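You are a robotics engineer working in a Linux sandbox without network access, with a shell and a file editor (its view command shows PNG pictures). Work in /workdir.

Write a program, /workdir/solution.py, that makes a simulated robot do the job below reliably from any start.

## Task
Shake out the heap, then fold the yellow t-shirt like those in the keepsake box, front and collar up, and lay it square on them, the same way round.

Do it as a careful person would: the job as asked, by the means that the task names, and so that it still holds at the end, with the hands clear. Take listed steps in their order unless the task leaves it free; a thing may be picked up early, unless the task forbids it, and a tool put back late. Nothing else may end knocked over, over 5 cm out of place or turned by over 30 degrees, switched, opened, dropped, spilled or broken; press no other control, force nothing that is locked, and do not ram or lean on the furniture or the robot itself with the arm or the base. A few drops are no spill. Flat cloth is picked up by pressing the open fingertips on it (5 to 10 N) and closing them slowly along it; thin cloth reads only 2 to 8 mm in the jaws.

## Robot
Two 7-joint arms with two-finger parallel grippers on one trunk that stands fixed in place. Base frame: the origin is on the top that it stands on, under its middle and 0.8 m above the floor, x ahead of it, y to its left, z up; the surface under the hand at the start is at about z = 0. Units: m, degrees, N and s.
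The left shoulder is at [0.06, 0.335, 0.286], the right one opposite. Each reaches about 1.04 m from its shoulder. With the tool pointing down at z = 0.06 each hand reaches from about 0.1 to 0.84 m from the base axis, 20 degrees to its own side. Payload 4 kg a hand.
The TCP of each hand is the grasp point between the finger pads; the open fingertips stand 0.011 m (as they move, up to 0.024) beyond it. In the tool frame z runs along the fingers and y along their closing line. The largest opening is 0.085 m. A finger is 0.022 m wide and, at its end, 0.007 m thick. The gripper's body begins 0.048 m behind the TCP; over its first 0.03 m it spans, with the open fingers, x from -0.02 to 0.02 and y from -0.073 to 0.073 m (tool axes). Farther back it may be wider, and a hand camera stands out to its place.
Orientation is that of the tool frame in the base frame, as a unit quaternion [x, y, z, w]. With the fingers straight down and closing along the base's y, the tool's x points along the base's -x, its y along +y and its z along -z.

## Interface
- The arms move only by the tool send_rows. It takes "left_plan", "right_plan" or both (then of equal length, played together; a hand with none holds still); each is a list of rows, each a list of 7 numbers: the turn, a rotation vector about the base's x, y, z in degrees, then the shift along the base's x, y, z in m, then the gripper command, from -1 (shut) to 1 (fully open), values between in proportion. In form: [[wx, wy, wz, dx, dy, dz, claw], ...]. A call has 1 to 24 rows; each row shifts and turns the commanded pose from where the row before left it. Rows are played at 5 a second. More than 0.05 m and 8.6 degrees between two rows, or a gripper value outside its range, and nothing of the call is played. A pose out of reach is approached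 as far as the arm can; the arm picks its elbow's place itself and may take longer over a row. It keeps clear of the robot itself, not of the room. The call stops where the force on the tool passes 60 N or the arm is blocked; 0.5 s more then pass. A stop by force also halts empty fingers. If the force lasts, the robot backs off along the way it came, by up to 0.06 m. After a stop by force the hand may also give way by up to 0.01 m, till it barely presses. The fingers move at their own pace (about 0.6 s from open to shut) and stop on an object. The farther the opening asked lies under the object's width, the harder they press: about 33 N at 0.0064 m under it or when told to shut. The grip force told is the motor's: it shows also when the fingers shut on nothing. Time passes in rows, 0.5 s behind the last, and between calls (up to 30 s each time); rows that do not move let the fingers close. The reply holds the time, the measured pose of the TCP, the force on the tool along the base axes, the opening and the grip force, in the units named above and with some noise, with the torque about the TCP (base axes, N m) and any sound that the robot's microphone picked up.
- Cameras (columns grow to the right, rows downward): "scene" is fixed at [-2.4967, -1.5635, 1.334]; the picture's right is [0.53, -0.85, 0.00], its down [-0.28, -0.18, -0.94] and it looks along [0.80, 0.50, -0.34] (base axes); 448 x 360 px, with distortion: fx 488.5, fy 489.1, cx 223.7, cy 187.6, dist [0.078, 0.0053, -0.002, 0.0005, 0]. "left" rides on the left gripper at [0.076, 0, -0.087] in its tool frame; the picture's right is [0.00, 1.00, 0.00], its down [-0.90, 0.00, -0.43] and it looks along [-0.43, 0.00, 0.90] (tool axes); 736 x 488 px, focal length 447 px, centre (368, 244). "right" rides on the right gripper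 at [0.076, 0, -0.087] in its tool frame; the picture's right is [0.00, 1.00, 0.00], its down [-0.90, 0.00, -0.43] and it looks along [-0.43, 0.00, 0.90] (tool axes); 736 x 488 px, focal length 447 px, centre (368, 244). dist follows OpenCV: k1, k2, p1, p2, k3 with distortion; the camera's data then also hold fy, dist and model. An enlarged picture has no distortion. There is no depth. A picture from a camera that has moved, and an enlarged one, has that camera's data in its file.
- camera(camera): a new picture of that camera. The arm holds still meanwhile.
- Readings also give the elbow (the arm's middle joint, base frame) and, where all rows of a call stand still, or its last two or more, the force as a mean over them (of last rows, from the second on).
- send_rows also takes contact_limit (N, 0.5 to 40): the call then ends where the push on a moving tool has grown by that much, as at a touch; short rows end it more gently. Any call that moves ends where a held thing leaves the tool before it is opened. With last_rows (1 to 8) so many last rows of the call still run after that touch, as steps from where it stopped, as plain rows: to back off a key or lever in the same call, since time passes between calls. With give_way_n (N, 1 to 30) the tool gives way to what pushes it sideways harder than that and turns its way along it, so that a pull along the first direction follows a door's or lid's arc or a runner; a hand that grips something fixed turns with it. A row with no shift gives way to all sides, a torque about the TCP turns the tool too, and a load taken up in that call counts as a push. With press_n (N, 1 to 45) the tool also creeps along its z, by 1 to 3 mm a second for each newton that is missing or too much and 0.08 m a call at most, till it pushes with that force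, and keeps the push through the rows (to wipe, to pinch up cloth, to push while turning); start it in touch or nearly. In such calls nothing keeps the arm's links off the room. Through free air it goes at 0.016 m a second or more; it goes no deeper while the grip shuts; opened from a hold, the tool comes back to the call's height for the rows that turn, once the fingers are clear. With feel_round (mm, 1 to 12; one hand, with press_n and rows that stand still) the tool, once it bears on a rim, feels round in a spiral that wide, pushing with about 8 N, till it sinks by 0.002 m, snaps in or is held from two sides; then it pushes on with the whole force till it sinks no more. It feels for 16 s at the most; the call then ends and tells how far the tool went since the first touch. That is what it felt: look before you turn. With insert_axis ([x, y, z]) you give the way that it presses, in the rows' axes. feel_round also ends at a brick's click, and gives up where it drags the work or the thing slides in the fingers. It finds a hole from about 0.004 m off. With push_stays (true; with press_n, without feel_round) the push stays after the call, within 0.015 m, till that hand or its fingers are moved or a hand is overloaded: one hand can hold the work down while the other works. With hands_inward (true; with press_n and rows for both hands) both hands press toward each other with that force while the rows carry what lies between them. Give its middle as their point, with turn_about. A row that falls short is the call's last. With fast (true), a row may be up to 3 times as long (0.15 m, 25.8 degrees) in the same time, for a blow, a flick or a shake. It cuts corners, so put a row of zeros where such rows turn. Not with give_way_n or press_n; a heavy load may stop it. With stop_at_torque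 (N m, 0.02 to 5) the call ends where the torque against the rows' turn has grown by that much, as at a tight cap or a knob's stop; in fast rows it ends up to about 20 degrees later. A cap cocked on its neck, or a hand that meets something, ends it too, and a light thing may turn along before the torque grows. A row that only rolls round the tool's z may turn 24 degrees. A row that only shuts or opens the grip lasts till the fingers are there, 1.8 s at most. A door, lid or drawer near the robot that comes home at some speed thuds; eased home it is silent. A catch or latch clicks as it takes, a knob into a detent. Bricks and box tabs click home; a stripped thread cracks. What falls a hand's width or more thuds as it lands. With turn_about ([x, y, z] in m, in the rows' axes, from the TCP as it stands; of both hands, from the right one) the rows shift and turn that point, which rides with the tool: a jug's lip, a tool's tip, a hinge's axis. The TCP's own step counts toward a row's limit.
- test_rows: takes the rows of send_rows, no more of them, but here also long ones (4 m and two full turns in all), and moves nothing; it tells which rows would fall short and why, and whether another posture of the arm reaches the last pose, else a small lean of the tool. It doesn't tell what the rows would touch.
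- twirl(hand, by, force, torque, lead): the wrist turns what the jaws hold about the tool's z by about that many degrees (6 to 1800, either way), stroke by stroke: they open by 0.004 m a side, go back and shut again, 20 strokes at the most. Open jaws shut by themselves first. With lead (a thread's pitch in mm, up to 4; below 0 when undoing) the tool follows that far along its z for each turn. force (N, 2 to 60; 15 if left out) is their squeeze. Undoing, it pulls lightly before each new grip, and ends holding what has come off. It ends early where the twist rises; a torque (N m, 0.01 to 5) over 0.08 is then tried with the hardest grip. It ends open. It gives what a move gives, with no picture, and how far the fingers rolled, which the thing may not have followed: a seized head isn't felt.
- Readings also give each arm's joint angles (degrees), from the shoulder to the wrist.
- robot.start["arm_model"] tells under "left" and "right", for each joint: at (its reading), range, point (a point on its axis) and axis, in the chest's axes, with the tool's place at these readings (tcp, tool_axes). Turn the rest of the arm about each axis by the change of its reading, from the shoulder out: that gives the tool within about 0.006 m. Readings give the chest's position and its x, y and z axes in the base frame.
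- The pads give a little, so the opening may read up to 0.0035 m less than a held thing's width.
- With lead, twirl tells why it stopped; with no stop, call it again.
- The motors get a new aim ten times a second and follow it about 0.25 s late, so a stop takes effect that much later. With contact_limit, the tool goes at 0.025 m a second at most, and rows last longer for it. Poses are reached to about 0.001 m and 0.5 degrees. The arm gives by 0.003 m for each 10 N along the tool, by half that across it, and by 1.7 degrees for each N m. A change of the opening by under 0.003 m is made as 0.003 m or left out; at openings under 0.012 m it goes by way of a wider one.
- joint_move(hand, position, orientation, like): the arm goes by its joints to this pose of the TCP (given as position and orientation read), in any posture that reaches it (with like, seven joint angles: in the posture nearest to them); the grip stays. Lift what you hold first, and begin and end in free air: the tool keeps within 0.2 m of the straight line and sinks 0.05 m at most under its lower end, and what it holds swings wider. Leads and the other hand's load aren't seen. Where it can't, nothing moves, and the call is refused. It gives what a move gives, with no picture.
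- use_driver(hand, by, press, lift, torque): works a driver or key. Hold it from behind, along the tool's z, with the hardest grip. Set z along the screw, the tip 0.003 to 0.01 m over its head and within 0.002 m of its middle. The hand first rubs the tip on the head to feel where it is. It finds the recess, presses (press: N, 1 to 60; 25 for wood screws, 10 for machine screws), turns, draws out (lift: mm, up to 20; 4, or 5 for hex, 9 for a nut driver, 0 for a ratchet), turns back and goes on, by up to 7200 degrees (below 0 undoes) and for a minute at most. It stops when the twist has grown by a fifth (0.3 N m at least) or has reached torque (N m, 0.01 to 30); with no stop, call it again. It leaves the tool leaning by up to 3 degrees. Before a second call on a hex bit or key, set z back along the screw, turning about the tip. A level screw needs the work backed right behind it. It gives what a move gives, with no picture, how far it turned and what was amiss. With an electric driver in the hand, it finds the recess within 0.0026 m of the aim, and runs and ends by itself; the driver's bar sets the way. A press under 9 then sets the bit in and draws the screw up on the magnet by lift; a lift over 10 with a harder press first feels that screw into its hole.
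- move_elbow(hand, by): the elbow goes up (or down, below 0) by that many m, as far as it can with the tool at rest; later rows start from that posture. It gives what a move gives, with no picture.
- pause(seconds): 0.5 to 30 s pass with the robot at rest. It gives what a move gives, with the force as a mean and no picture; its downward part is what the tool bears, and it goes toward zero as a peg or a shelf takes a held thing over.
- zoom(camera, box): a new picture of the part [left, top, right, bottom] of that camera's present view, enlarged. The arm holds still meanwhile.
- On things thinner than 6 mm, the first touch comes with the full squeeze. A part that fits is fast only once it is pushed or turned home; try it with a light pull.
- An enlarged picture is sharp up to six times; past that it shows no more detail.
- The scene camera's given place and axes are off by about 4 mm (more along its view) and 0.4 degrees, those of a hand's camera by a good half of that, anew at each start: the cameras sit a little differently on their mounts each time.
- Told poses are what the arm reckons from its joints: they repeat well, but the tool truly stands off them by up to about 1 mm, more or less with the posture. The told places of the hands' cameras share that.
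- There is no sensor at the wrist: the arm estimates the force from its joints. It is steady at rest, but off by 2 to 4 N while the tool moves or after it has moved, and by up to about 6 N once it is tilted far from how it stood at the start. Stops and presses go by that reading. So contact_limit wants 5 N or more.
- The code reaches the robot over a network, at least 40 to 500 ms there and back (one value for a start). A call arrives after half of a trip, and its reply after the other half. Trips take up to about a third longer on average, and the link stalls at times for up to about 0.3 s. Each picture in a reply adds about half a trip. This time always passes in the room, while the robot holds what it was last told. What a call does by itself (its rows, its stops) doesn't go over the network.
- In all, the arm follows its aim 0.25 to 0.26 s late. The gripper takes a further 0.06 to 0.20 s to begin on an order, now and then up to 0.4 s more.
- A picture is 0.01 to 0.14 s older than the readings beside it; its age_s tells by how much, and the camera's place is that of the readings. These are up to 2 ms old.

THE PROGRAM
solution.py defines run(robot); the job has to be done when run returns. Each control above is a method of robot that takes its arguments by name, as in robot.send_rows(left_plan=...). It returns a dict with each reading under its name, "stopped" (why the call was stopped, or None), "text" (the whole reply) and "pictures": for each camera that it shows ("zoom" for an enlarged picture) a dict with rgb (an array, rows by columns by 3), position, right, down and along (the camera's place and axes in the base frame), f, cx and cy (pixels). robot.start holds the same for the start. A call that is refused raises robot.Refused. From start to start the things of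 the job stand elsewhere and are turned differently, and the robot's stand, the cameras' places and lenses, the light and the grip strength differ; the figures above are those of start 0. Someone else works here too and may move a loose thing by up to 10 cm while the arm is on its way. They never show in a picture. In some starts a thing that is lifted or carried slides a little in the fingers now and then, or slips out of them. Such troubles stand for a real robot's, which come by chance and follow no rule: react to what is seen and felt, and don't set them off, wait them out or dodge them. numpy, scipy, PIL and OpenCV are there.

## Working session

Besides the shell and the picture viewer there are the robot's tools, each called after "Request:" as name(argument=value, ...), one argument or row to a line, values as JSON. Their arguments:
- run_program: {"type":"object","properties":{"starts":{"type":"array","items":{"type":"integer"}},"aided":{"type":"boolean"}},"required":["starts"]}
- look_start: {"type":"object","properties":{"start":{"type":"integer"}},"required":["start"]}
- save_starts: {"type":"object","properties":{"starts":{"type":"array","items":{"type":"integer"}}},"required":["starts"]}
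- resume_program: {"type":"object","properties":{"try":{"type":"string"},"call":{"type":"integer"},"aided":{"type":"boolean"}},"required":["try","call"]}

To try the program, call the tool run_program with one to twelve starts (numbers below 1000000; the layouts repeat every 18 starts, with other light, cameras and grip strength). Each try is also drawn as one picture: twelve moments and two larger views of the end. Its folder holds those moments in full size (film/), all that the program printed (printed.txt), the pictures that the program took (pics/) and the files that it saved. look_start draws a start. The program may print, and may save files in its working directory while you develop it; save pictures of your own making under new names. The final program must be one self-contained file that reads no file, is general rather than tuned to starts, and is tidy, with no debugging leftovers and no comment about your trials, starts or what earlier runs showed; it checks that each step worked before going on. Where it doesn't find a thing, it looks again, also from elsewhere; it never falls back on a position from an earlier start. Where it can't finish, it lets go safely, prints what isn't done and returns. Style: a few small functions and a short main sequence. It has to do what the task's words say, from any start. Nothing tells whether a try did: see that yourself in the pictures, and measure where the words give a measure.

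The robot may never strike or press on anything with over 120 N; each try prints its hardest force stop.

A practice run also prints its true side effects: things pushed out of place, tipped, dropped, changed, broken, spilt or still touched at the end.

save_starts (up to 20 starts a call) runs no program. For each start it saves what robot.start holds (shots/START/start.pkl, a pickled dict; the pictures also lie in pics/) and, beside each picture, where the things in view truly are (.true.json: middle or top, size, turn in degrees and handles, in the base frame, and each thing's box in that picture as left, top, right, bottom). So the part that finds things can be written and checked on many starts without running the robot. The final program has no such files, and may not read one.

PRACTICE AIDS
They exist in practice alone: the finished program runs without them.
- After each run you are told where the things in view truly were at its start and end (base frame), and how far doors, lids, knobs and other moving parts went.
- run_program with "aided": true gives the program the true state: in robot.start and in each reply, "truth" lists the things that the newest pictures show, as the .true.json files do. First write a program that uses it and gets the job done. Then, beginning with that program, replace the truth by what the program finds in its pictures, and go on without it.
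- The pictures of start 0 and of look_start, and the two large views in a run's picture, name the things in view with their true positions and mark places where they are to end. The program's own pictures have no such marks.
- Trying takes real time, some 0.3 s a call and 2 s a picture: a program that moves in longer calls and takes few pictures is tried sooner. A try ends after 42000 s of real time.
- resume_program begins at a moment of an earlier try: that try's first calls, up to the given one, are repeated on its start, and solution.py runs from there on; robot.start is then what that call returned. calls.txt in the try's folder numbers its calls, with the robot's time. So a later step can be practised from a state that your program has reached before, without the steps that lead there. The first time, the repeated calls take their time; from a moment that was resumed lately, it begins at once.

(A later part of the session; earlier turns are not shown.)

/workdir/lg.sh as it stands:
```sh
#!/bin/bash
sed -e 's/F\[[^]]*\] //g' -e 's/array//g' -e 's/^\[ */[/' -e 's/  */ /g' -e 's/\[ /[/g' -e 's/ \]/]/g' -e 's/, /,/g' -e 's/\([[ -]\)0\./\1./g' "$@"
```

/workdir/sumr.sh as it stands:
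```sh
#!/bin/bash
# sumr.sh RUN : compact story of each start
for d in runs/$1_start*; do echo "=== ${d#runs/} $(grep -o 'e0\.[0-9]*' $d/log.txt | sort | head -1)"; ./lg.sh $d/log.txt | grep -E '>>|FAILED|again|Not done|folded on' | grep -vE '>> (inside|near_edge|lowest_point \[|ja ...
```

Request:
run_program(
  starts=[118,112,114,116,110,119,122,123,115,117],
  aided=false,
)

```text
start 118: the program ran to its end; ended at 443 s after 184 calls; force stops 0; side effects: none; picture: runs/029_start118/film.png
truly, at the start (base frame, m): small yellow t-shirt middle [0.077, 0.163, 0.023], its own corners (two of the hem, then the upper outer ends) [[0.16, 0.2, 0.002], [0.079, 0.243, 0.015], [0.004, 0.238, 0.011], [0.131, 0.07, 0.001]], the middle of its top edge [-0.035, 0.174, 0.015], 24% lying open; rubber stamp middle [0.37, 0.56, 0.039], turned 90.0 degrees; hole punch lever middle [0.638, 0.47, 0.114], turned to -0.0 degrees (shut 0.0, open 48.0); label printer print key middle [0.434, 0.647, 0.029], slid to -0.0 (shut 0.0, open 0.003); label printer delete key middle [0.488, 0.647, 0.029], slid to -0.0 (shut 0.0, open 0.003); hole punch middle [0.597, 0.47, 0.034], turned -90.0 degrees; label printer r key middle [0.461, 0.678, 0.029], slid to -0.0 (shut 0.0, open 0.003); label printer i key middle [0.488, 0.678, 0.029], slid to -0.0 (shut 0.0, open 0.003); booklet stapler lever middle [0.62, -0.03, 0.102], turned to -0.0 degrees (shut 0.0, open 48.0); label printer z key middle [0.434, 0.701, 0.029], slid to -0.0 (shut 0.0, open 0.003); loan card middle [0.23, 0.55, 0.001], turned -180.0 degrees; label printer q key middle [0.461, 0.701, 0.029], slid to -0.0 (shut 0.0, open 0.003); tape lid middle [0.555, 0.684, 0.053], turned to -0.0 degrees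 (shut 0.0, open 105.0); label printer h key middle [0.488, 0.701, 0.029], slid to -0.0 (shut 0.0, open 0.003); label printer y key middle [0.434, 0.723, 0.029], slid to -0.0 (shut 0.0, open 0.003); label printer p key middle [0.461, 0.723, 0.029], slid to -0.0 (shut 0.0, open 0.003)
truly, at the end (base frame, m): small yellow t-shirt middle [0.264, 0.083, 0.007], its own corners (two of the hem, then the upper outer ends) [[0.178, 0.133, 0.002], [0.132, -0.102, 0.005], [0.431, -0.067, 0.003], [0.245, 0.174, 0.001]], the middle of its top edge [0.407, 0.159, 0.016], 75% lying open; sharpener crank middle [0.55, -0.509, 0.122], turned to 0.0 degrees (shut 0.0, open 360.0); rubber stamp middle [0.37, 0.56, 0.039], turned 90.0 degrees; pencil sharpener middle [0.55, -0.45, 0.063], turned -90.0 degrees; box tag middle [0.25, -0.46, 0.001], turned -86.0 degrees; shavings drawer middle [0.514, -0.45, 0.028], slid to 0.0 (shut 0.0, open 0.052); booklet middle [0.25, -0.31, 0.003], turned -97.0 degrees; booklet middle [0.25, -0.31, 0.001], turned -86.0 degrees; eyelet press lever middle [0.594, -0.27, 0.13], turned to -0.0 degrees (shut 0.0, open 48.0); box tag middle [0.25, -0.535, 0.001], turned -95.0 degrees; loan card middle [0.23, 0.55, 0.001], turned -180.0 degrees; hole punch lever middle [0.638, 0.47, 0.114], turned to -0.0 degrees (shut 0.0, open 48.0); drawing pencil middle [0.37, -0.619, 0.004], turned 90.0 degrees; drawing pencil middle [0.4, -0.619, 0.004], turned 90.0 degrees; drawing pencil middle [0.43, -0.619, 0.004], turned 90.0 degrees; staple strip middle [0.41, -0.19, 0.003], turned 90.0 degrees
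truly, parts that move: hole punch lever turns from 0 (shut) to 48 (open) degrees: -0 at the start, -0 to -0 on the way, -0 at the end; label printer print key slides from 0 (shut) to 3 (open) mm: -0 at the start, -0 to -0 on the way, -0 at the end; label printer delete key slides from 0 (shut) to 3 (open) mm: -0 at the start, -0 to -0 on the way, -0 at the end; label printer r key slides from 0 (shut) to 3 (open) mm: -0 at the start, -0 to -0 on the way, -0 at the end; label printer i key slides from 0 (shut) to 3 (open) mm: -0 at the start, -0 to -0 on the way, -0 at the end; booklet stapler lever turns from 0 (shut) to 48 (open) degrees: -0 at the start, -0 to -0 on the way, -0 at the end; label printer z key slides from 0 (shut) to 3 (open) mm: -0 at the start, -0 to -0 on the way, -0 at the end; label printer q key slides from 0 (shut) to 3 (open) mm: -0 at the start, -0 to -0 on the way, -0 at the end

start 112: the program ran to its end; ended at 236 s after 106 calls; force stops 0; side effects: none; picture: runs/029_start112/film.png
truly, at the start (base frame, m): small yellow t-shirt middle [0.129, 0.103, 0.023], its own corners (two of the hem, then the upper outer ends) [[0.215, 0.131, 0.002], [0.139, 0.183, 0.015], [0.065, 0.185, 0.011], [0.173, 0.005, 0.001]], the middle of its top edge [0.018, 0.126, 0.015], 24% lying open; rubber stamp middle [0.42, 0.51, 0.039], turned 90.0 degrees; label printer print key middle [0.484, 0.597, 0.029], slid to -0.0 (shut 0.0, open 0.003); label printer delete key middle [0.538, 0.597, 0.029], slid to -0.0 (shut 0.0, open 0.003); hole punch lever middle [0.688, 0.42, 0.114], turned to -0.0 degrees (shut 0.0, open 48.0); label printer r key middle [0.511, 0.628, 0.029], slid to -0.0 (shut 0.0, open 0.003); loan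 card middle [0.28, 0.5, 0.001], turned -180.0 degrees; label printer z key middle [0.484, 0.65, 0.029], slid to -0.0 (shut 0.0, open 0.003); label printer i key middle [0.538, 0.628, 0.029], slid to -0.0 (shut 0.0, open 0.003); label printer q key middle [0.511, 0.65, 0.029], slid to -0.0 (shut 0.0, open 0.003); label printer y key middle [0.484, 0.673, 0.029], slid to -0.0 (shut 0.0, open 0.003); label printer h key middle [0.538, 0.65, 0.029], slid to -0.0 (shut 0.0, open 0.003); tape lid middle [0.605, 0.634, 0.053], turned to -0.0 degrees (shut 0.0, open 105.0); label printer p key middle [0.511, 0.673, 0.029], slid to -0.0 (shut 0.0, open 0.003); ink pad middle [0.32, 0.63, 0.008], turned -90.0 degrees; label printer g key middle [0.538, 0.673, 0.029], slid to -0.0 (shut 0.0, open 0.003)
truly, at the end (base frame, m): small yellow t-shirt middle [0.066, 0.526, 0.06], its own corners (two of the hem, then the upper outer ends) [[0.167, 0.572, 0.046], [0.139, 0.521, 0.046], [0.097, 0.557, 0.069], [0.082, 0.519, 0.046]], the middle of its top edge [0.158, 0.537, 0.051], 26% lying open; folded blue t-shirt middle [0.079, 0.526, 0.034], turned -89.0 degrees; folded pink t-shirt middle [0.075, 0.519, 0.014], turned -91.0 degrees; keepsake box middle [0.078, 0.52, 0.012], turned -90.0 degrees; embossing press lever middle [0.676, 0.16, 0.118], turned to -0.0 degrees (shut 0.0, open 48.0); embossing press middle [0.648, 0.16, 0.036], turned -90.0 degrees; loan card middle [0.28, 0.5, 0.001], turned -180.0 degrees; lease middle [0.05, 0.83, 0.0], its own corners [[0.155, 0.979, 0.0], [-0.055, 0.979, 0.0], [-0.055, 0.682, 0.0], [0.155, 0.682, 0.0]], 100% lying open; booklet stapler lever middle [0.67, -0.08, 0.102], turned to -0.0 degrees (shut 0.0, open 48.0)
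truly, parts that move: label printer print key slides from 0 (shut) to 3 (open) mm: -0 at the start, -0 to -0 on the way, -0 at the end; label printer delete key slides from 0 (shut) to 3 (open) mm: -0 at the start, -0 to -0 on the way, -0 at the end; hole punch lever turns from 0 (shut) to 48 (open) degrees: -0 at the start, -0 to -0 on the way, -0 at the end; label printer r key slides from 0 (shut) to 3 (open) mm: -0 at the start, -0 to -0 on the way, -0 at the end; label printer z key slides from 0 (shut) to 3 (open) mm: -0 at the start, -0 to -0 on the way, -0 at the end; label printer i key slides from 0 (shut) to 3 (open) mm: -0 at the start, -0 to -0 on the way, -0 at the end; label printer q key slides from 0 (shut) to 3 (open) mm: -0 at the start, -0 to -0 on the way, -0 at the end; label printer y key slides from 0 (shut) to 3 (open) mm: -0 at the start, -0 to -0 on the way, -0 at the end

start 114: the program ran to its end; ended at 254 s after 107 calls; force stops 0; side effects: none; picture: runs/029_start114/film.png
truly, at the start (base frame, m): small yellow t-shirt middle [0.072, 0.167, 0.023], its own corners (two of the hem, then the upper outer ends) [[0.163, 0.173, 0.002], [0.103, 0.242, 0.015], [0.031, 0.263, 0.011], [0.092, 0.062, 0.001]], the middle of its top edge [-0.029, 0.217, 0.015], 24% lying open; rubber stamp middle [0.42, 0.51, 0.039], turned 90.0 degrees; label printer print key middle [0.484, 0.597, 0.029], slid to -0.0 (shut 0.0, open 0.003); label printer delete key middle [0.538, 0.597, 0.029], slid to -0.0 (shut 0.0, open 0.003); label printer r key middle [0.511, 0.628, 0.029], slid to -0.0 (shut 0.0, open 0.003); loan card middle [0.28, 0.5, 0.001], turned -180.0 degrees; label printer z key middle [0.484, 0.651, 0.029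], slid to -0.0 (shut 0.0, open 0.003); hole punch lever middle [0.688, 0.42, 0.114], turned to -0.0 degrees (shut 0.0, open 48.0); label printer i key middle [0.538, 0.628, 0.029], slid to -0.0 (shut 0.0, open 0.003); label printer q key middle [0.511, 0.651, 0.029], slid to -0.0 (shut 0.0, open 0.003); label printer y key middle [0.484, 0.673, 0.029], slid to -0.0 (shut 0.0, open 0.003); label printer h key middle [0.538, 0.651, 0.029], slid to -0.0 (shut 0.0, open 0.003); label printer p key middle [0.511, 0.673, 0.029], slid to -0.0 (shut 0.0, open 0.003); tape lid middle [0.605, 0.634, 0.053], turned to -0.0 degrees (shut 0.0, open 105.0); ink pad middle [0.32, 0.63, 0.008], turned -90.0 degrees; label printer g key middle [0.538, 0.673, 0.029], slid to -0.0 (shut 0.0, open 0.003)
truly, at the end (base frame, m): small yellow t-shirt middle [0.055, 0.52, 0.06], its own corners (two of the hem, then the upper outer ends) [[0.131, 0.52, 0.046], [0.136, 0.496, 0.046], [0.07, 0.559, 0.065], [0.065, 0.513, 0.055]], the middle of its top edge [0.148, 0.526, 0.052], 26% lying open; folded blue t-shirt middle [0.073, 0.518, 0.034], turned -88.0 degrees; folded pink t-shirt middle [0.068, 0.511, 0.014], turned -91.0 degrees; keepsake box middle [0.071, 0.512, 0.012], turned -89.0 degrees; embossing press lever middle [0.676, 0.16, 0.118], turned to -0.0 degrees (shut 0.0, open 48.0); embossing press middle [0.647, 0.16, 0.036], turned -90.0 degrees; loan card middle [0.28, 0.5, 0.001], turned -180.0 degrees; lease middle [0.05, 0.83, 0.0], its own corners [[0.155, 0.979, 0.0], [-0.055, 0.978, 0.0], [-0.055, 0.681, 0.0], [0.155, 0.682, 0.0]], 100% lying open; booklet stapler lever middle [0.67, -0.08, 0.102], turned to -0.0 degrees (shut 0.0, open 48.0)
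truly, parts that move: label printer print key slides from 0 (shut) to 3 (open) mm: -0 at the start, -0 to -0 on the way, -0 at the end; label printer delete key slides from 0 (shut) to 3 (open) mm: -0 at the start, -0 to -0 on the way, -0 at the end; label printer r key slides from 0 (shut) to 3 (open) mm: -0 at the start, -0 to -0 on the way, -0 at the end; label printer z key slides from 0 (shut) to 3 (open) mm: -0 at the start, -0 to -0 on the way, -0 at the end; hole punch lever turns from 0 (shut) to 48 (open) degrees: -0 at the start, -0 to -0 on the way, -0 at the end; label printer i key slides from 0 (shut) to 3 (open) mm: -0 at the start, -0 to -0 on the way, -0 at the end; label printer q key slides from 0 (shut) to 3 (open) mm: -0 at the start, -0 to -0 on the way, -0 at the end; label printer y key slides from 0 (shut) to 3 (open) mm: -0 at the start, -0 to -0 on the way, -0 at the end

start 116: the program ran to its end; ended at 273 s after 109 calls; force stops 0; side effects: none; picture: runs/029_start116/film.png
truly, at the start (base frame, m): small yellow t-shirt middle [0.123, 0.156, 0.023], its own corners (two of the hem, then the upper outer ends) [[0.211, 0.179, 0.002], [0.138, 0.235, 0.015], [0.063, 0.241, 0.011], [0.163, 0.056, 0.001]], the middle of its top edge [0.014, 0.184, 0.015], 24% lying open; rubber stamp middle [0.42, 0.51, 0.039], turned 90.0 degrees; hole punch lever middle [0.688, 0.42, 0.114], turned to -0.0 degrees (shut 0.0, open 48.0); label printer print key middle [0.484, 0.597, 0.029], slid to -0.0 (shut 0.0, open 0.003); label printer delete key middle [0.538, 0.597, 0.029], slid to -0.0 (shut 0.0, open 0.003); label printer r key middle [0.511, 0.628, 0.029], slid to -0.0 (shut 0.0, open 0.003); tape lid middle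 [0.605, 0.634, 0.053], turned to -0.0 degrees (shut 0.0, open 105.0); label printer i key middle [0.538, 0.628, 0.029], slid to -0.0 (shut 0.0, open 0.003); label printer z key middle [0.484, 0.65, 0.029], slid to -0.0 (shut 0.0, open 0.003); label printer q key middle [0.511, 0.65, 0.029], slid to -0.0 (shut 0.0, open 0.003); label printer h key middle [0.538, 0.65, 0.029], slid to -0.0 (shut 0.0, open 0.003); label printer y key middle [0.484, 0.673, 0.029], slid to -0.0 (shut 0.0, open 0.003); label printer p key middle [0.511, 0.673, 0.029], slid to -0.0 (shut 0.0, open 0.003); label printer g key middle [0.538, 0.673, 0.029], slid to -0.0 (shut 0.0, open 0.003); label printer x key middle [0.484, 0.695, 0.029], slid to -0.0 (shut 0.0, open 0.003); label printer o key middle [0.511, 0.695, 0.029], slid to -0.0 (shut 0.0, open 0.003)
truly, at the end (base frame, m): small yellow t-shirt middle [0.058, 0.531, 0.061], its own corners (two of the hem, then the upper outer ends) [[0.126, 0.494, 0.046], [0.14, 0.447, 0.051], [0.05, 0.557, 0.072], [0.098, 0.533, 0.046]], the middle of its top edge [0.151, 0.524, 0.05], 27% lying open; folded blue t-shirt middle [0.079, 0.526, 0.034], turned -89.0 degrees; folded pink t-shirt middle [0.075, 0.519, 0.014], turned -91.0 degrees; keepsake box middle [0.078, 0.52, 0.012], turned -90.0 degrees; embossing press lever middle [0.676, 0.16, 0.118], turned to -0.0 degrees (shut 0.0, open 48.0); embossing press middle [0.648, 0.16, 0.036], turned -90.0 degrees; lease middle [0.05, 0.83, 0.0], its own corners [[0.155, 0.979, 0.0], [-0.055, 0.979, 0.0], [-0.055, 0.682, 0.0], [0.155, 0.682, 0.0]], 100% lying open; loan card middle [0.28, 0.5, 0.001], turned -180.0 degrees; booklet stapler lever middle [0.67, -0.08, 0.102], turned to -0.0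 degrees (shut 0.0, open 48.0)
truly, parts that move: hole punch lever turns from 0 (shut) to 48 (open) degrees: -0 at the start, -0 to -0 on the way, -0 at the end; label printer print key slides from 0 (shut) to 3 (open) mm: -0 at the start, -0 to -0 on the way, -0 at the end; label printer delete key slides from 0 (shut) to 3 (open) mm: -0 at the start, -0 to -0 on the way, -0 at the end; label printer r key slides from 0 (shut) to 3 (open) mm: -0 at the start, -0 to -0 on the way, -0 at the end; tape lid turns from 0 (shut) to 105 (open) degrees: -0 at the start, -0 to -0 on the way, -0 at the end; label printer i key slides from 0 (shut) to 3 (open) mm: -0 at the start, -0 to -0 on the way, -0 at the end; label printer z key slides from 0 (shut) to 3 (open) mm: -0 at the start, -0 to -0 on the way, -0 at the end; label printer q key slides from 0 (shut) to 3 (open) mm: -0 at the start, -0 to -0 on the way, -0 at the end

start 110: the program ran to its end; ended at 472 s after 183 calls; force stops 0; side effects: none; picture: runs/029_start110/film.png
truly, at the start (base frame, m): small yellow t-shirt middle [-0.03, -0.184, 0.023], its own corners (two of the hem, then the upper outer ends) [[-0.116, -0.215, 0.002], [-0.039, -0.264, 0.015], [0.036, -0.264, 0.011], [-0.078, -0.088, 0.001]], the middle of its top edge [0.08, -0.204, 0.015], 24% lying open
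truly, at the end (base frame, m): small yellow t-shirt middle [-0.245, -0.053, 0.012], its own corners (two of the hem, then the upper outer ends) [[-0.113, 0.063, 0.002], [-0.108, -0.195, 0.002], [-0.35, -0.196, 0.019], [-0.349, 0.107, 0.01]], the middle of its top edge [-0.323, -0.039, 0.002], 61% lying open; sharpener crank middle [-0.5, 0.559, 0.122], turned to 0.0 degrees (shut 0.0, open 360.0); eyelet press lever middle [-0.543, 0.32, 0.13], turned to -0.0 degrees (shut 0.0, open 48.0); rubber stamp middle [-0.32, -0.51, 0.039], turned -90.0 degrees; pencil sharpener middle [-0.5, 0.5, 0.063], turned 90.0 degrees; hole punch lever middle [-0.588, -0.42, 0.114], turned to -0.0 degrees (shut 0.0, open 48.0); label printer print key middle [-0.384, -0.597, 0.029], slid to -0.0 (shut 0.0, open 0.003); booklet middle [-0.2, 0.36, 0.003], turned 83.0 degrees; booklet middle [-0.2, 0.36, 0.001], turned 94.0 degrees; label printer delete key middle [-0.438, -0.597, 0.029], slid to -0.0 (shut 0.0, open 0.003); box tag middle [-0.2, 0.51, 0.001], turned 94.0 degrees; staple strip middle [-0.36, 0.24, 0.003], turned -90.0 degrees; label printer r key middle [-0.411, -0.628, 0.029], slid to -0.0 (shut 0.0, open 0.003); loan card middle [-0.18, -0.5, 0.001], turned 0.0 degrees; staple strip middle [-0.39, 0.24, 0.003], turned -90.0 degrees; label printer i key middle [-0.438, -0.628, 0.029], slid to -0.0 (shut 0.0, open 0.003)
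truly, parts that move: embossing press lever turns from 0 (shut) to 48 (open) degrees: -0 at the start, -0 to -0 on the way, -0 at the end; hole punch lever turns from 0 (shut) to 48 (open) degrees: -0 at the start, -0 to -0 on the way, -0 at the end; booklet stapler lever turns from 0 (shut) to 48 (open) degrees: -0 at the start, -0 to -0 on the way, -0 at the end; eyelet press lever turns from 0 (shut) to 48 (open) degrees: -0 at the start, -0 to -0 on the way, -0 at the end; sharpener crank turns from 0 (shut) to 360 (open) degrees: 0 at the start, 0 to 0 on the way, 0 at the end; label printer print key slides from 0 (shut) to 3 (open) mm: -0 at the start, -0 to -0 on the way, -0 at the end; label printer delete key slides from 0 (shut) to 3 (open) mm: -0 at the start, -0 to -0 on the way, -0 at the end; label printer r key slides from 0 (shut) to 3 (open) mm: -0 at the start, -0 to -0 on the way, -0 at the end

start 119: the program ran to its end; ended at 282 s after 112 calls; force stops 0; side effects: none; picture: runs/029_start119/film.png
truly, at the start (base frame, m): small yellow t-shirt middle [-0.037, -0.163, 0.023], its own corners (two of the hem, then the upper outer ends) [[-0.114, -0.21, 0.002], [-0.029, -0.243, 0.015], [0.044, -0.229, 0.011], [-0.102, -0.078, 0.001]], the middle of its top edge [0.076, -0.16, 0.015], 24% lying open
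truly, at the end (base frame, m): small yellow t-shirt middle [0.038, -0.531, 0.059], its own corners (two of the hem, then the upper outer ends) [[-0.053, -0.602, 0.047], [-0.021, -0.544, 0.05], [-0.016, -0.565, 0.052], [0.058, -0.516, 0.046]], the middle of its top edge [-0.06, -0.553, 0.05], 27% lying open; folded blue t-shirt middle [0.021, -0.526, 0.034], turned 91.0 degrees; folded pink t-shirt middle [0.025, -0.519, 0.014], turned 89.0 degrees; keepsake box middle [0.022, -0.52, 0.012], turned 90.0 degrees; embossing press lever middle [-0.576, -0.16, 0.118], turned to -0.0 degrees (shut 0.0, open 48.0); embossing press middle [-0.548, -0.16, 0.036], turned 90.0 degrees; lease middle [0.05, -0.83, 0.0], its own corners [[-0.055, -0.978, 0.0], [0.155, -0.979, 0.0], [0.155, -0.682, 0.0], [-0.055, -0.681, 0.0]], 100% lying open; loan card middle [-0.18, -0.5, 0.001], turned 0.0 degrees
truly, parts that move: embossing press lever turns from 0 (shut) to 48 (open) degrees: -0 at the start, -0 to -0 on the way, -0 at the end; hole punch lever turns from 0 (shut) to 48 (open) degrees: -0 at the start, -0 to -0 on the way, -0 at the end; booklet stapler lever turns from 0 (shut) to 48 (open) degrees: -0 at the start, -0 to -0 on the way, -0 at the end; eyelet press lever turns from 0 (shut) to 48 (open) degrees: -0 at the start, -0 to -0 on the way, -0 at the end; shavings drawer slides from 0 (shut) to 52 (open) mm: 0 at the start, 0 to 0 on the way, 0 at the end; tape lid turns from 0 (shut) to 105 (open) degrees: -0 at the start, -0 to -0 on the way, -0 at the end; label printer delete key slides from 0 (shut) to 3 (open) mm: -0 at the start, -0 to -0 on the way, -0 at the end; label printer print key slides from 0 (shut) to 3 (open) mm: -0 at the start, -0 to -0 on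 the way, -0 at the end

start 122: the program ran to its end; ended at 283 s after 117 calls; force stops 0; side effects: none; picture: runs/029_start122/film.png
truly, at the start (base frame, m): small yellow t-shirt middle [0.054, -0.177, 0.023], its own corners (two of the hem, then the upper outer ends) [[-0.032, -0.209, 0.002], [0.046, -0.257, 0.015], [0.121, -0.257, 0.011], [0.005, -0.081, 0.001]], the middle of its top edge [0.164, -0.196, 0.015], 24% lying open
truly, at the end (base frame, m): small yellow t-shirt middle [0.039, -0.577, 0.062], its own corners (two of the hem, then the upper outer ends) [[-0.038, -0.592, 0.046], [-0.042, -0.556, 0.054], [0.007, -0.599, 0.071], [0.019, -0.577, 0.046]], the middle of its top edge [-0.055, -0.588, 0.056], 26% lying open; folded blue t-shirt middle [0.021, -0.576, 0.034], turned 91.0 degrees; folded pink t-shirt middle [0.025, -0.569, 0.014], turned 89.0 degrees; keepsake box middle [0.022, -0.57, 0.012], turned 90.0 degrees; embossing press lever middle [-0.576, -0.21, 0.118], turned to -0.0 degrees (shut 0.0, open 48.0); lease middle [0.05, -0.88, 0.0], its own corners [[-0.055, -1.028, 0.0], [0.155, -1.029, 0.0], [0.155, -0.732, 0.0], [-0.055, -0.731, 0.0]], 100% lying open; loan card middle [-0.18, -0.55, 0.001], turned 0.0 degrees; booklet stapler lever middle [-0.57, 0.03, 0.102], turned to -0.0 degrees (shut 0.0, open 48.0); embossing press middle [-0.548, -0.21, 0.036], turned 90.0 degrees
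truly, parts that move: embossing press lever turns from 0 (shut) to 48 (open) degrees: -0 at the start, -0 to -0 on the way, -0 at the end; booklet stapler lever turns from 0 (shut) to 48 (open) degrees: -0 at the start, -0 to -0 on the way, -0 at the end; hole punch lever turns from 0 (shut) to 48 (open) degrees: -0 at the start, -0 to -0 on the way, -0 at the end; eyelet press lever turns from 0 (shut) to 48 (open) degrees: -0 at the start, -0 to -0 on the way, -0 at the end; sharpener crank turns from 0 (shut) to 360 (open) degrees: 0 at the start, 0 to 0 on the way, 0 at the end; label printer print key slides from 0 (shut) to 3 (open) mm: -0 at the start, -0 to -0 on the way, -0 at the end; tape lid turns from 0 (shut) to 105 (open) degrees: -0 at the start, -0 to -0 on the way, -0 at the end; staple tray slides from 0 (shut) to 48 (open) mm: 0 at the start, 0 to 0 on the way, 0 at the end

start 123: the program ran to its end; ended at 421 s after 182 calls; force stops 0; side effects: none; picture: runs/029_start123/film.png
truly, at the start (base frame, m): small yellow t-shirt middle [0.041, -0.176, 0.023], its own corners (two of the hem, then the upper outer ends) [[-0.041, -0.215, 0.002], [0.041, -0.256, 0.015], [0.116, -0.249, 0.011], [-0.016, -0.085, 0.001]], the middle of its top edge [0.154, -0.184, 0.015], 24% lying open
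truly, at the end (base frame, m): small yellow t-shirt middle [-0.245, -0.056, 0.008], its own corners (two of the hem, then the upper outer ends) [[-0.075, -0.214, 0.012], [-0.332, -0.242, 0.003], [-0.449, -0.021, 0.003], [-0.079, 0.105, 0.007]], the middle of its top edge [-0.3, 0.087, 0.004], 84% lying open; eyelet press lever middle [-0.543, 0.32, 0.13], turned to -0.0 degrees (shut 0.0, open 48.0); rubber stamp middle [-0.32, -0.51, 0.039], turned -90.0 degrees; pencil sharpener middle [-0.5, 0.5, 0.063], turned 90.0 degrees; hole punch lever middle [-0.588, -0.42, 0.114], turned to -0.0 degrees (shut 0.0, open 48.0); shavings drawer middle [-0.463, 0.5, 0.028], slid to 0.0 (shut 0.0, open 0.052); label printer print key middle [-0.384, -0.597, 0.029], slid to -0.0 (shut 0.0, open 0.003); booklet middle [-0.2, 0.36, 0.003], turned 83.0 degrees; booklet middle [-0.2, 0.36, 0.001], turned 94.0 degrees; label printer delete key middle [-0.438, -0.597, 0.029], slid to -0.0 (shut 0.0, open 0.003); box tag middle [-0.2, 0.51, 0.001], turned 94.0 degrees; label printer r key middle [-0.411, -0.628, 0.029], slid to -0.0 (shut 0.0, open 0.003); staple strip middle [-0.36, 0.24, 0.003], turned -90.0 degrees; loan card middle [-0.18, -0.5, 0.001], turned 0.0 degrees; staple strip middle [-0.39, 0.24, 0.003], turned -90.0 degrees; label printer i key middle [-0.438, -0.628, 0.029], slid to -0.0 (shut 0.0, open 0.003)
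truly, parts that move: embossing press lever turns from 0 (shut) to 48 (open) degrees: -0 at the start, -0 to -0 on the way, -0 at the end; hole punch lever turns from 0 (shut) to 48 (open) degrees: -0 at the start, -0 to -0 on the way, -0 at the end; booklet stapler lever turns from 0 (shut) to 48 (open) degrees: -0 at the start, -0 to -0 on the way, -0 at the end; eyelet press lever turns from 0 (shut) to 48 (open) degrees: -0 at the start, -0 to -0 on the way, -0 at the end; shavings drawer slides from 0 (shut) to 52 (open) mm: 0 at the start, 0 to 0 on the way, 0 at the end; label printer print key slides from 0 (shut) to 3 (open) mm: -0 at the start, -0 to -0 on the way, -0 at the end; label printer delete key slides from 0 (shut) to 3 (open) mm: -0 at the start, -0 to -0 on the way, -0 at the end; label printer r key slides from 0 (shut) to 3 (open) mm: -0 at the start, -0 to -0 on the way, -0 at the end

start 115: the program ran to its end; ended at 285 s after 112 calls; force stops 0; side effects: none; picture: runs/029_start115/film.png
truly, at the start (base frame, m): small yellow t-shirt middle [-0.018, -0.174, 0.023], its own corners (two of the hem, then the upper outer ends) [[-0.108, -0.187, 0.002], [-0.042, -0.251, 0.015], [0.031, -0.266, 0.011], [-0.046, -0.07, 0.001]], the middle of its top edge [0.087, -0.215, 0.015], 24% lying open
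truly, at the end (base frame, m): small yellow t-shirt middle [0.032, -0.53, 0.062], its own corners (two of the hem, then the upper outer ends) [[-0.031, -0.531, 0.046], [-0.041, -0.505, 0.05], [0.052, -0.543, 0.072], [0.014, -0.546, 0.045]], the middle of its top edge [-0.064, -0.51, 0.046], 27% lying open; folded blue t-shirt middle [0.021, -0.526, 0.034], turned 91.0 degrees; folded pink t-shirt middle [0.025, -0.519, 0.014], turned 89.0 degrees; keepsake box middle [0.022, -0.52, 0.012], turned 90.0 degrees; embossing press lever middle [-0.576, -0.16, 0.118], turned to -0.0 degrees (shut 0.0, open 48.0); lease middle [0.05, -0.83, 0.0], its own corners [[-0.055, -0.978, 0.0], [0.155, -0.979, 0.0], [0.155, -0.682, 0.0], [-0.055, -0.681, 0.0]], 100% lying open; loan card middle [-0.18, -0.5, 0.001], turned 0.0 degrees; embossing press middle [-0.548, -0.16, 0.036], turned 90.0 degrees
truly, parts that move: embossing press lever turns from 0 (shut) to 48 (open) degrees: -0 at the start, -0 to -0 on the way, -0 at the end; hole punch lever turns from 0 (shut) to 48 (open) degrees: -0 at the start, -0 to -0 on the way, -0 at the end; booklet stapler lever turns from 0 (shut) to 48 (open) degrees: -0 at the start, -0 to -0 on the way, -0 at the end; eyelet press lever turns from 0 (shut) to 48 (open) degrees: -0 at the start, -0 to -0 on the way, -0 at the end; shavings drawer slides from 0 (shut) to 52 (open) mm: 0 at the start, 0 to 0 on the way, 0 at the end; label printer print key slides from 0 (shut) to 3 (open) mm: -0 at the start, -0 to -0 on the way, -0 at the end; tape lid turns from 0 (shut) to 105 (open) degrees: -0 at the start, -0 to -0 on the way, -0 at the end; label printer switch turns from 0 (shut) to 24 (open) degrees: 0 at the start, 0 to 0 on the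 way, 0 at the end

start 117: the program ran to its end; ended at 246 s after 106 calls; force stops 0; side effects: none; picture: runs/029_start117/film.png
truly, at the start (base frame, m): small yellow t-shirt middle [0.08, 0.144, 0.023], its own corners (two of the hem, then the upper outer ends) [[0.162, 0.182, 0.002], [0.08, 0.224, 0.015], [0.006, 0.217, 0.011], [0.136, 0.052, 0.001]], the middle of its top edge [-0.033, 0.153, 0.015], 24% lying open; label printer print key middle [0.434, 0.597, 0.029], slid to -0.0 (shut 0.0, open 0.003); label printer delete key middle [0.488, 0.597, 0.029], slid to -0.0 (shut 0.0, open 0.003); label printer r key middle [0.461, 0.628, 0.029], slid to -0.0 (shut 0.0, open 0.003); rubber stamp middle [0.37, 0.51, 0.039], turned 90.0 degrees; tape lid middle [0.555, 0.634, 0.053], turned to -0.0 degrees (shut 0.0, open 105.0); label printer i key middle [0.488, 0.628, 0.029], slid to -0.0 (shut 0.0, open 0.003); hole punch lever middle [0.638, 0.42, 0.114], turned to -0.0 degrees (shut 0.0, open 48.0); label printer z key middle [0.434, 0.65, 0.029], slid to -0.0 (shut 0.0, open 0.003); embossing press lever middle [0.626, 0.16, 0.118], turned to -0.0 degrees (shut 0.0, open 48.0); label printer q key middle [0.461, 0.65, 0.029], slid to -0.0 (shut 0.0, open 0.003); label printer h key middle [0.488, 0.65, 0.029], slid to -0.0 (shut 0.0, open 0.003); label printer y key middle [0.434, 0.673, 0.029], slid to -0.0 (shut 0.0, open 0.003); label printer p key middle [0.461, 0.673, 0.029], slid to -0.0 (shut 0.0, open 0.003); label printer g key middle [0.488, 0.673, 0.029], slid to -0.0 (shut 0.0, open 0.003); booklet stapler lever middle [0.62, -0.08, 0.102], turned to -0.0 degrees (shut 0.0, open 48.0)
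truly, at the end (base frame, m): small yellow t-shirt middle [0.022, 0.526, 0.059], its own corners (two of the hem, then the upper outer ends) [[0.116, 0.539, 0.046], [0.1, 0.516, 0.046], [0.025, 0.564, 0.059], [0.046, 0.5, 0.051]], the middle of its top edge [0.114, 0.531, 0.061], 26% lying open; folded blue t-shirt middle [0.033, 0.524, 0.034], turned -91.0 degrees; folded pink t-shirt middle [0.026, 0.517, 0.014], turned -94.0 degrees; embossing press lever middle [0.626, 0.16, 0.118], turned to -0.0 degrees (shut 0.0, open 48.0); keepsake box middle [0.028, 0.52, 0.012], turned -90.0 degrees; embossing press middle [0.598, 0.16, 0.036], turned -90.0 degrees; booklet stapler lever middle [0.62, -0.08, 0.102], turned to -0.0 degrees (shut 0.0, open 48.0); loan card middle [0.23, 0.5, 0.001], turned -180.0 degrees; lease middle [0.0, 0.83, 0.0], its own corners [[0.105, 0.979, 0.0], [-0.105, 0.979, 0.0], [-0.105, 0.682, 0.0], [0.105, 0.682, 0.0]], 100% lying open; booklet stapler middle [0.598, -0.08, 0.034], turned -90.0 degrees; rubber stamp middle [0.37, 0.51, 0.039], turned 90.0 degrees
truly, parts that move: label printer print key slides from 0 (shut) to 3 (open) mm: -0 at the start, -0 to -0 on the way, -0 at the end; label printer delete key slides from 0 (shut) to 3 (open) mm: -0 at the start, -0 to -0 on the way, -0 at the end; label printer r key slides from 0 (shut) to 3 (open) mm: -0 at the start, -0 to -0 on the way, -0 at the end; tape lid turns from 0 (shut) to 105 (open) degrees: -0 at the start, -0 to -0 on the way, -0 at the end; label printer i key slides from 0 (shut) to 3 (open) mm: -0 at the start, -0 to -0 on the way, -0 at the end; hole punch lever turns from 0 (shut) to 48 (open) degrees: -0 at the start, -0 to -0 on the way, -0 at the end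; label printer z key slides from 0 (shut) to 3 (open) mm: -0 at the start, -0 to -0 on the way, -0 at the end; embossing press lever turns from 0 (shut) to 48 (open) degrees: -0 at the start, -0 to -0 on the way, -0 at the end
```

```bash
cd /workdir; ./sumr.sh 029
```

```text
=== 029_start110 e0.32
[.01] [.0028] span .267 [.004] span .391 [.002,.0052] hem [.094 .096 -3.233 .293 .277 .] [.004,.004] hem [.067 .048 -2.162 .294 .357 .] lies_flat False [.004,.0068] hem [.063 .038 2.54 .286 .365 .] lies_flat True [.0028,.0044] pile [-.024 .526 1.277 .171 .188 .043] [.0044,.0048] [.0052] [.0052] Trying again,because the fingers did not get hold of the cloth SHORT put_down:550 ["right hand out of reach,approached as far as the arm can: row 10 (row 10: the arm would meet the robot's body; short by .031 m an hem None [.0084] [.0024] span .254 [.0024] span .384 [.0028,.0032] Not done: the yellow t-shirt is not neatly folded on the pile,because the fingers did not get hold of the cloth 
=== 029_start112 e0.24
[.0097] [.0036] span .254 [.0024] span .361 [.0036,.0032] hem [.138 .054 .103 .289 .287 .] [.0056,.0052] hem [.114 .047 -1.94 .292 .368 .] lies_flat True [.0048,.0032] pile [.078 .525 1.275 .173 .192 .048] [.0043,.008] fault None The yellow t-shirt lies folded on the pile. 
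=== 029_start114 e0.26
[.0104] [.0036] span .266 [.0027] span .377 [.0027,.0032] hem [.141 .073 .297 .295 .286 .] [.0065,.0068] hem [.11 .049 -2.053 .292 .382 .] lies_flat True [.0056,.0044] pile [.071 .516 1.802 .173 .191 .045] [.0065,.008] fault None The yellow t-shirt lies folded on the pile. 
=== 029_start115 e0.26
[.0088] [.0025] span .269 [.0032] span .399 [.0045,.0025] hem [.079 .096 -7.185 .298 .31 .] [.0047,.004] hem [.057 .033 -2.787 .288 .383 .] lies_flat True [.0045,.0035] pile [-.022 .527 1.315 .174 .192 .048] [.006,.006] fault None The yellow t-shirt lies folded on the pile. 
=== 029_start116 e0.25
[.0088] [.0036] span .271 [.0036] span .373 [.0031,.0065] hem [.156 .105 -6.181 .292 .279 .] [.0044,.0039] hem [.113 .046 -1.659 .292 .382 .] lies_flat True [.0047,.0047] pile [.075 .525 1.075 .174 .193 .048] [.0073,.0044] [.0065] fault it is not square on the pile The yellow t-shirt lies folded on the pile. 
=== 029_start117 e0.22
[.0096] [.0036] span .241 [.0029] span .371 [.004,.0032] hem [.126 .057 -.816 .291 .298 .] [.0072,.0072] hem [.109 .043 1.081 .292 .364 .] lies_flat True [.0056,.006] pile [.029 .524 .949 .169 .187 .042] [.0085,.0064] fault None The yellow t-shirt lies folded on the pile. 
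=== 029_start118 e0.30
[.0088] [.0037] span .234 [.019] span .373 [.0048,.0068] hem None [.0065] [.0024] span .250 [.0303] span .370 [.0044,.0041] hem [.148 .059 2.906 .282 .281 .] [.0048,.0044] hem None [.0041] [.0031] span .277 [.0031] span .352 [.0031,.0041] hem [.141 .042 -2.144 .273 .284 .] [.0065,.0041] Not done: the yellow t-shirt is not neatly folded on the pile,because the shirt would not lie flat 
=== 029_start119 e0.25
[.0116] [.0037] span .241 [.0024] span .360 [.0031,.0037] hem [.079 .062 -1.857 .285 .282 .] [.0068,.0065] hem [.073 .062 -4.469 .271 .356 .] lies_flat True [.0048,.0051] pile [-.023 .525 1.153 .172 .19 .048] [.0071,.0075] fault None The yellow t-shirt lies folded on the pile. 
=== 029_start122 e0.24
[.0097] [.0029] span .236 [.0025] span .371 [.0032,.0032] hem [.085 .059 -2.842 .292 .295 .] [.0065,.0068] hem [.064 .049 -.019 .285 .371 .] lies_flat True [.0047,.0061] pile [-.022 .576 .717 .171 .189 .046] [.0061,.0032] [.0076] fault it is not square on the pile The yellow t-shirt lies folded on the pile. 
=== 029_start123 e0.27
[.0104] [.0025] span .236 [.0025] stopped in row 5 (right hand): the held thing left the tool; the commanded pose is now the measured one span .358 [.002,.0073] hem None [.0073] lowest_point None [.0028] span .202 [.0036] span .375 [.0028,.0036] hem None [.0059] [.0207] span .235 [.0036] span .349 [.0084,.0081] hem [.117 .106 -10.487 .301 .259 .] [.002,.0031] Not done: the yellow t-shirt is not neatly folded on the pile,because the shirt would not lie flat 
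```

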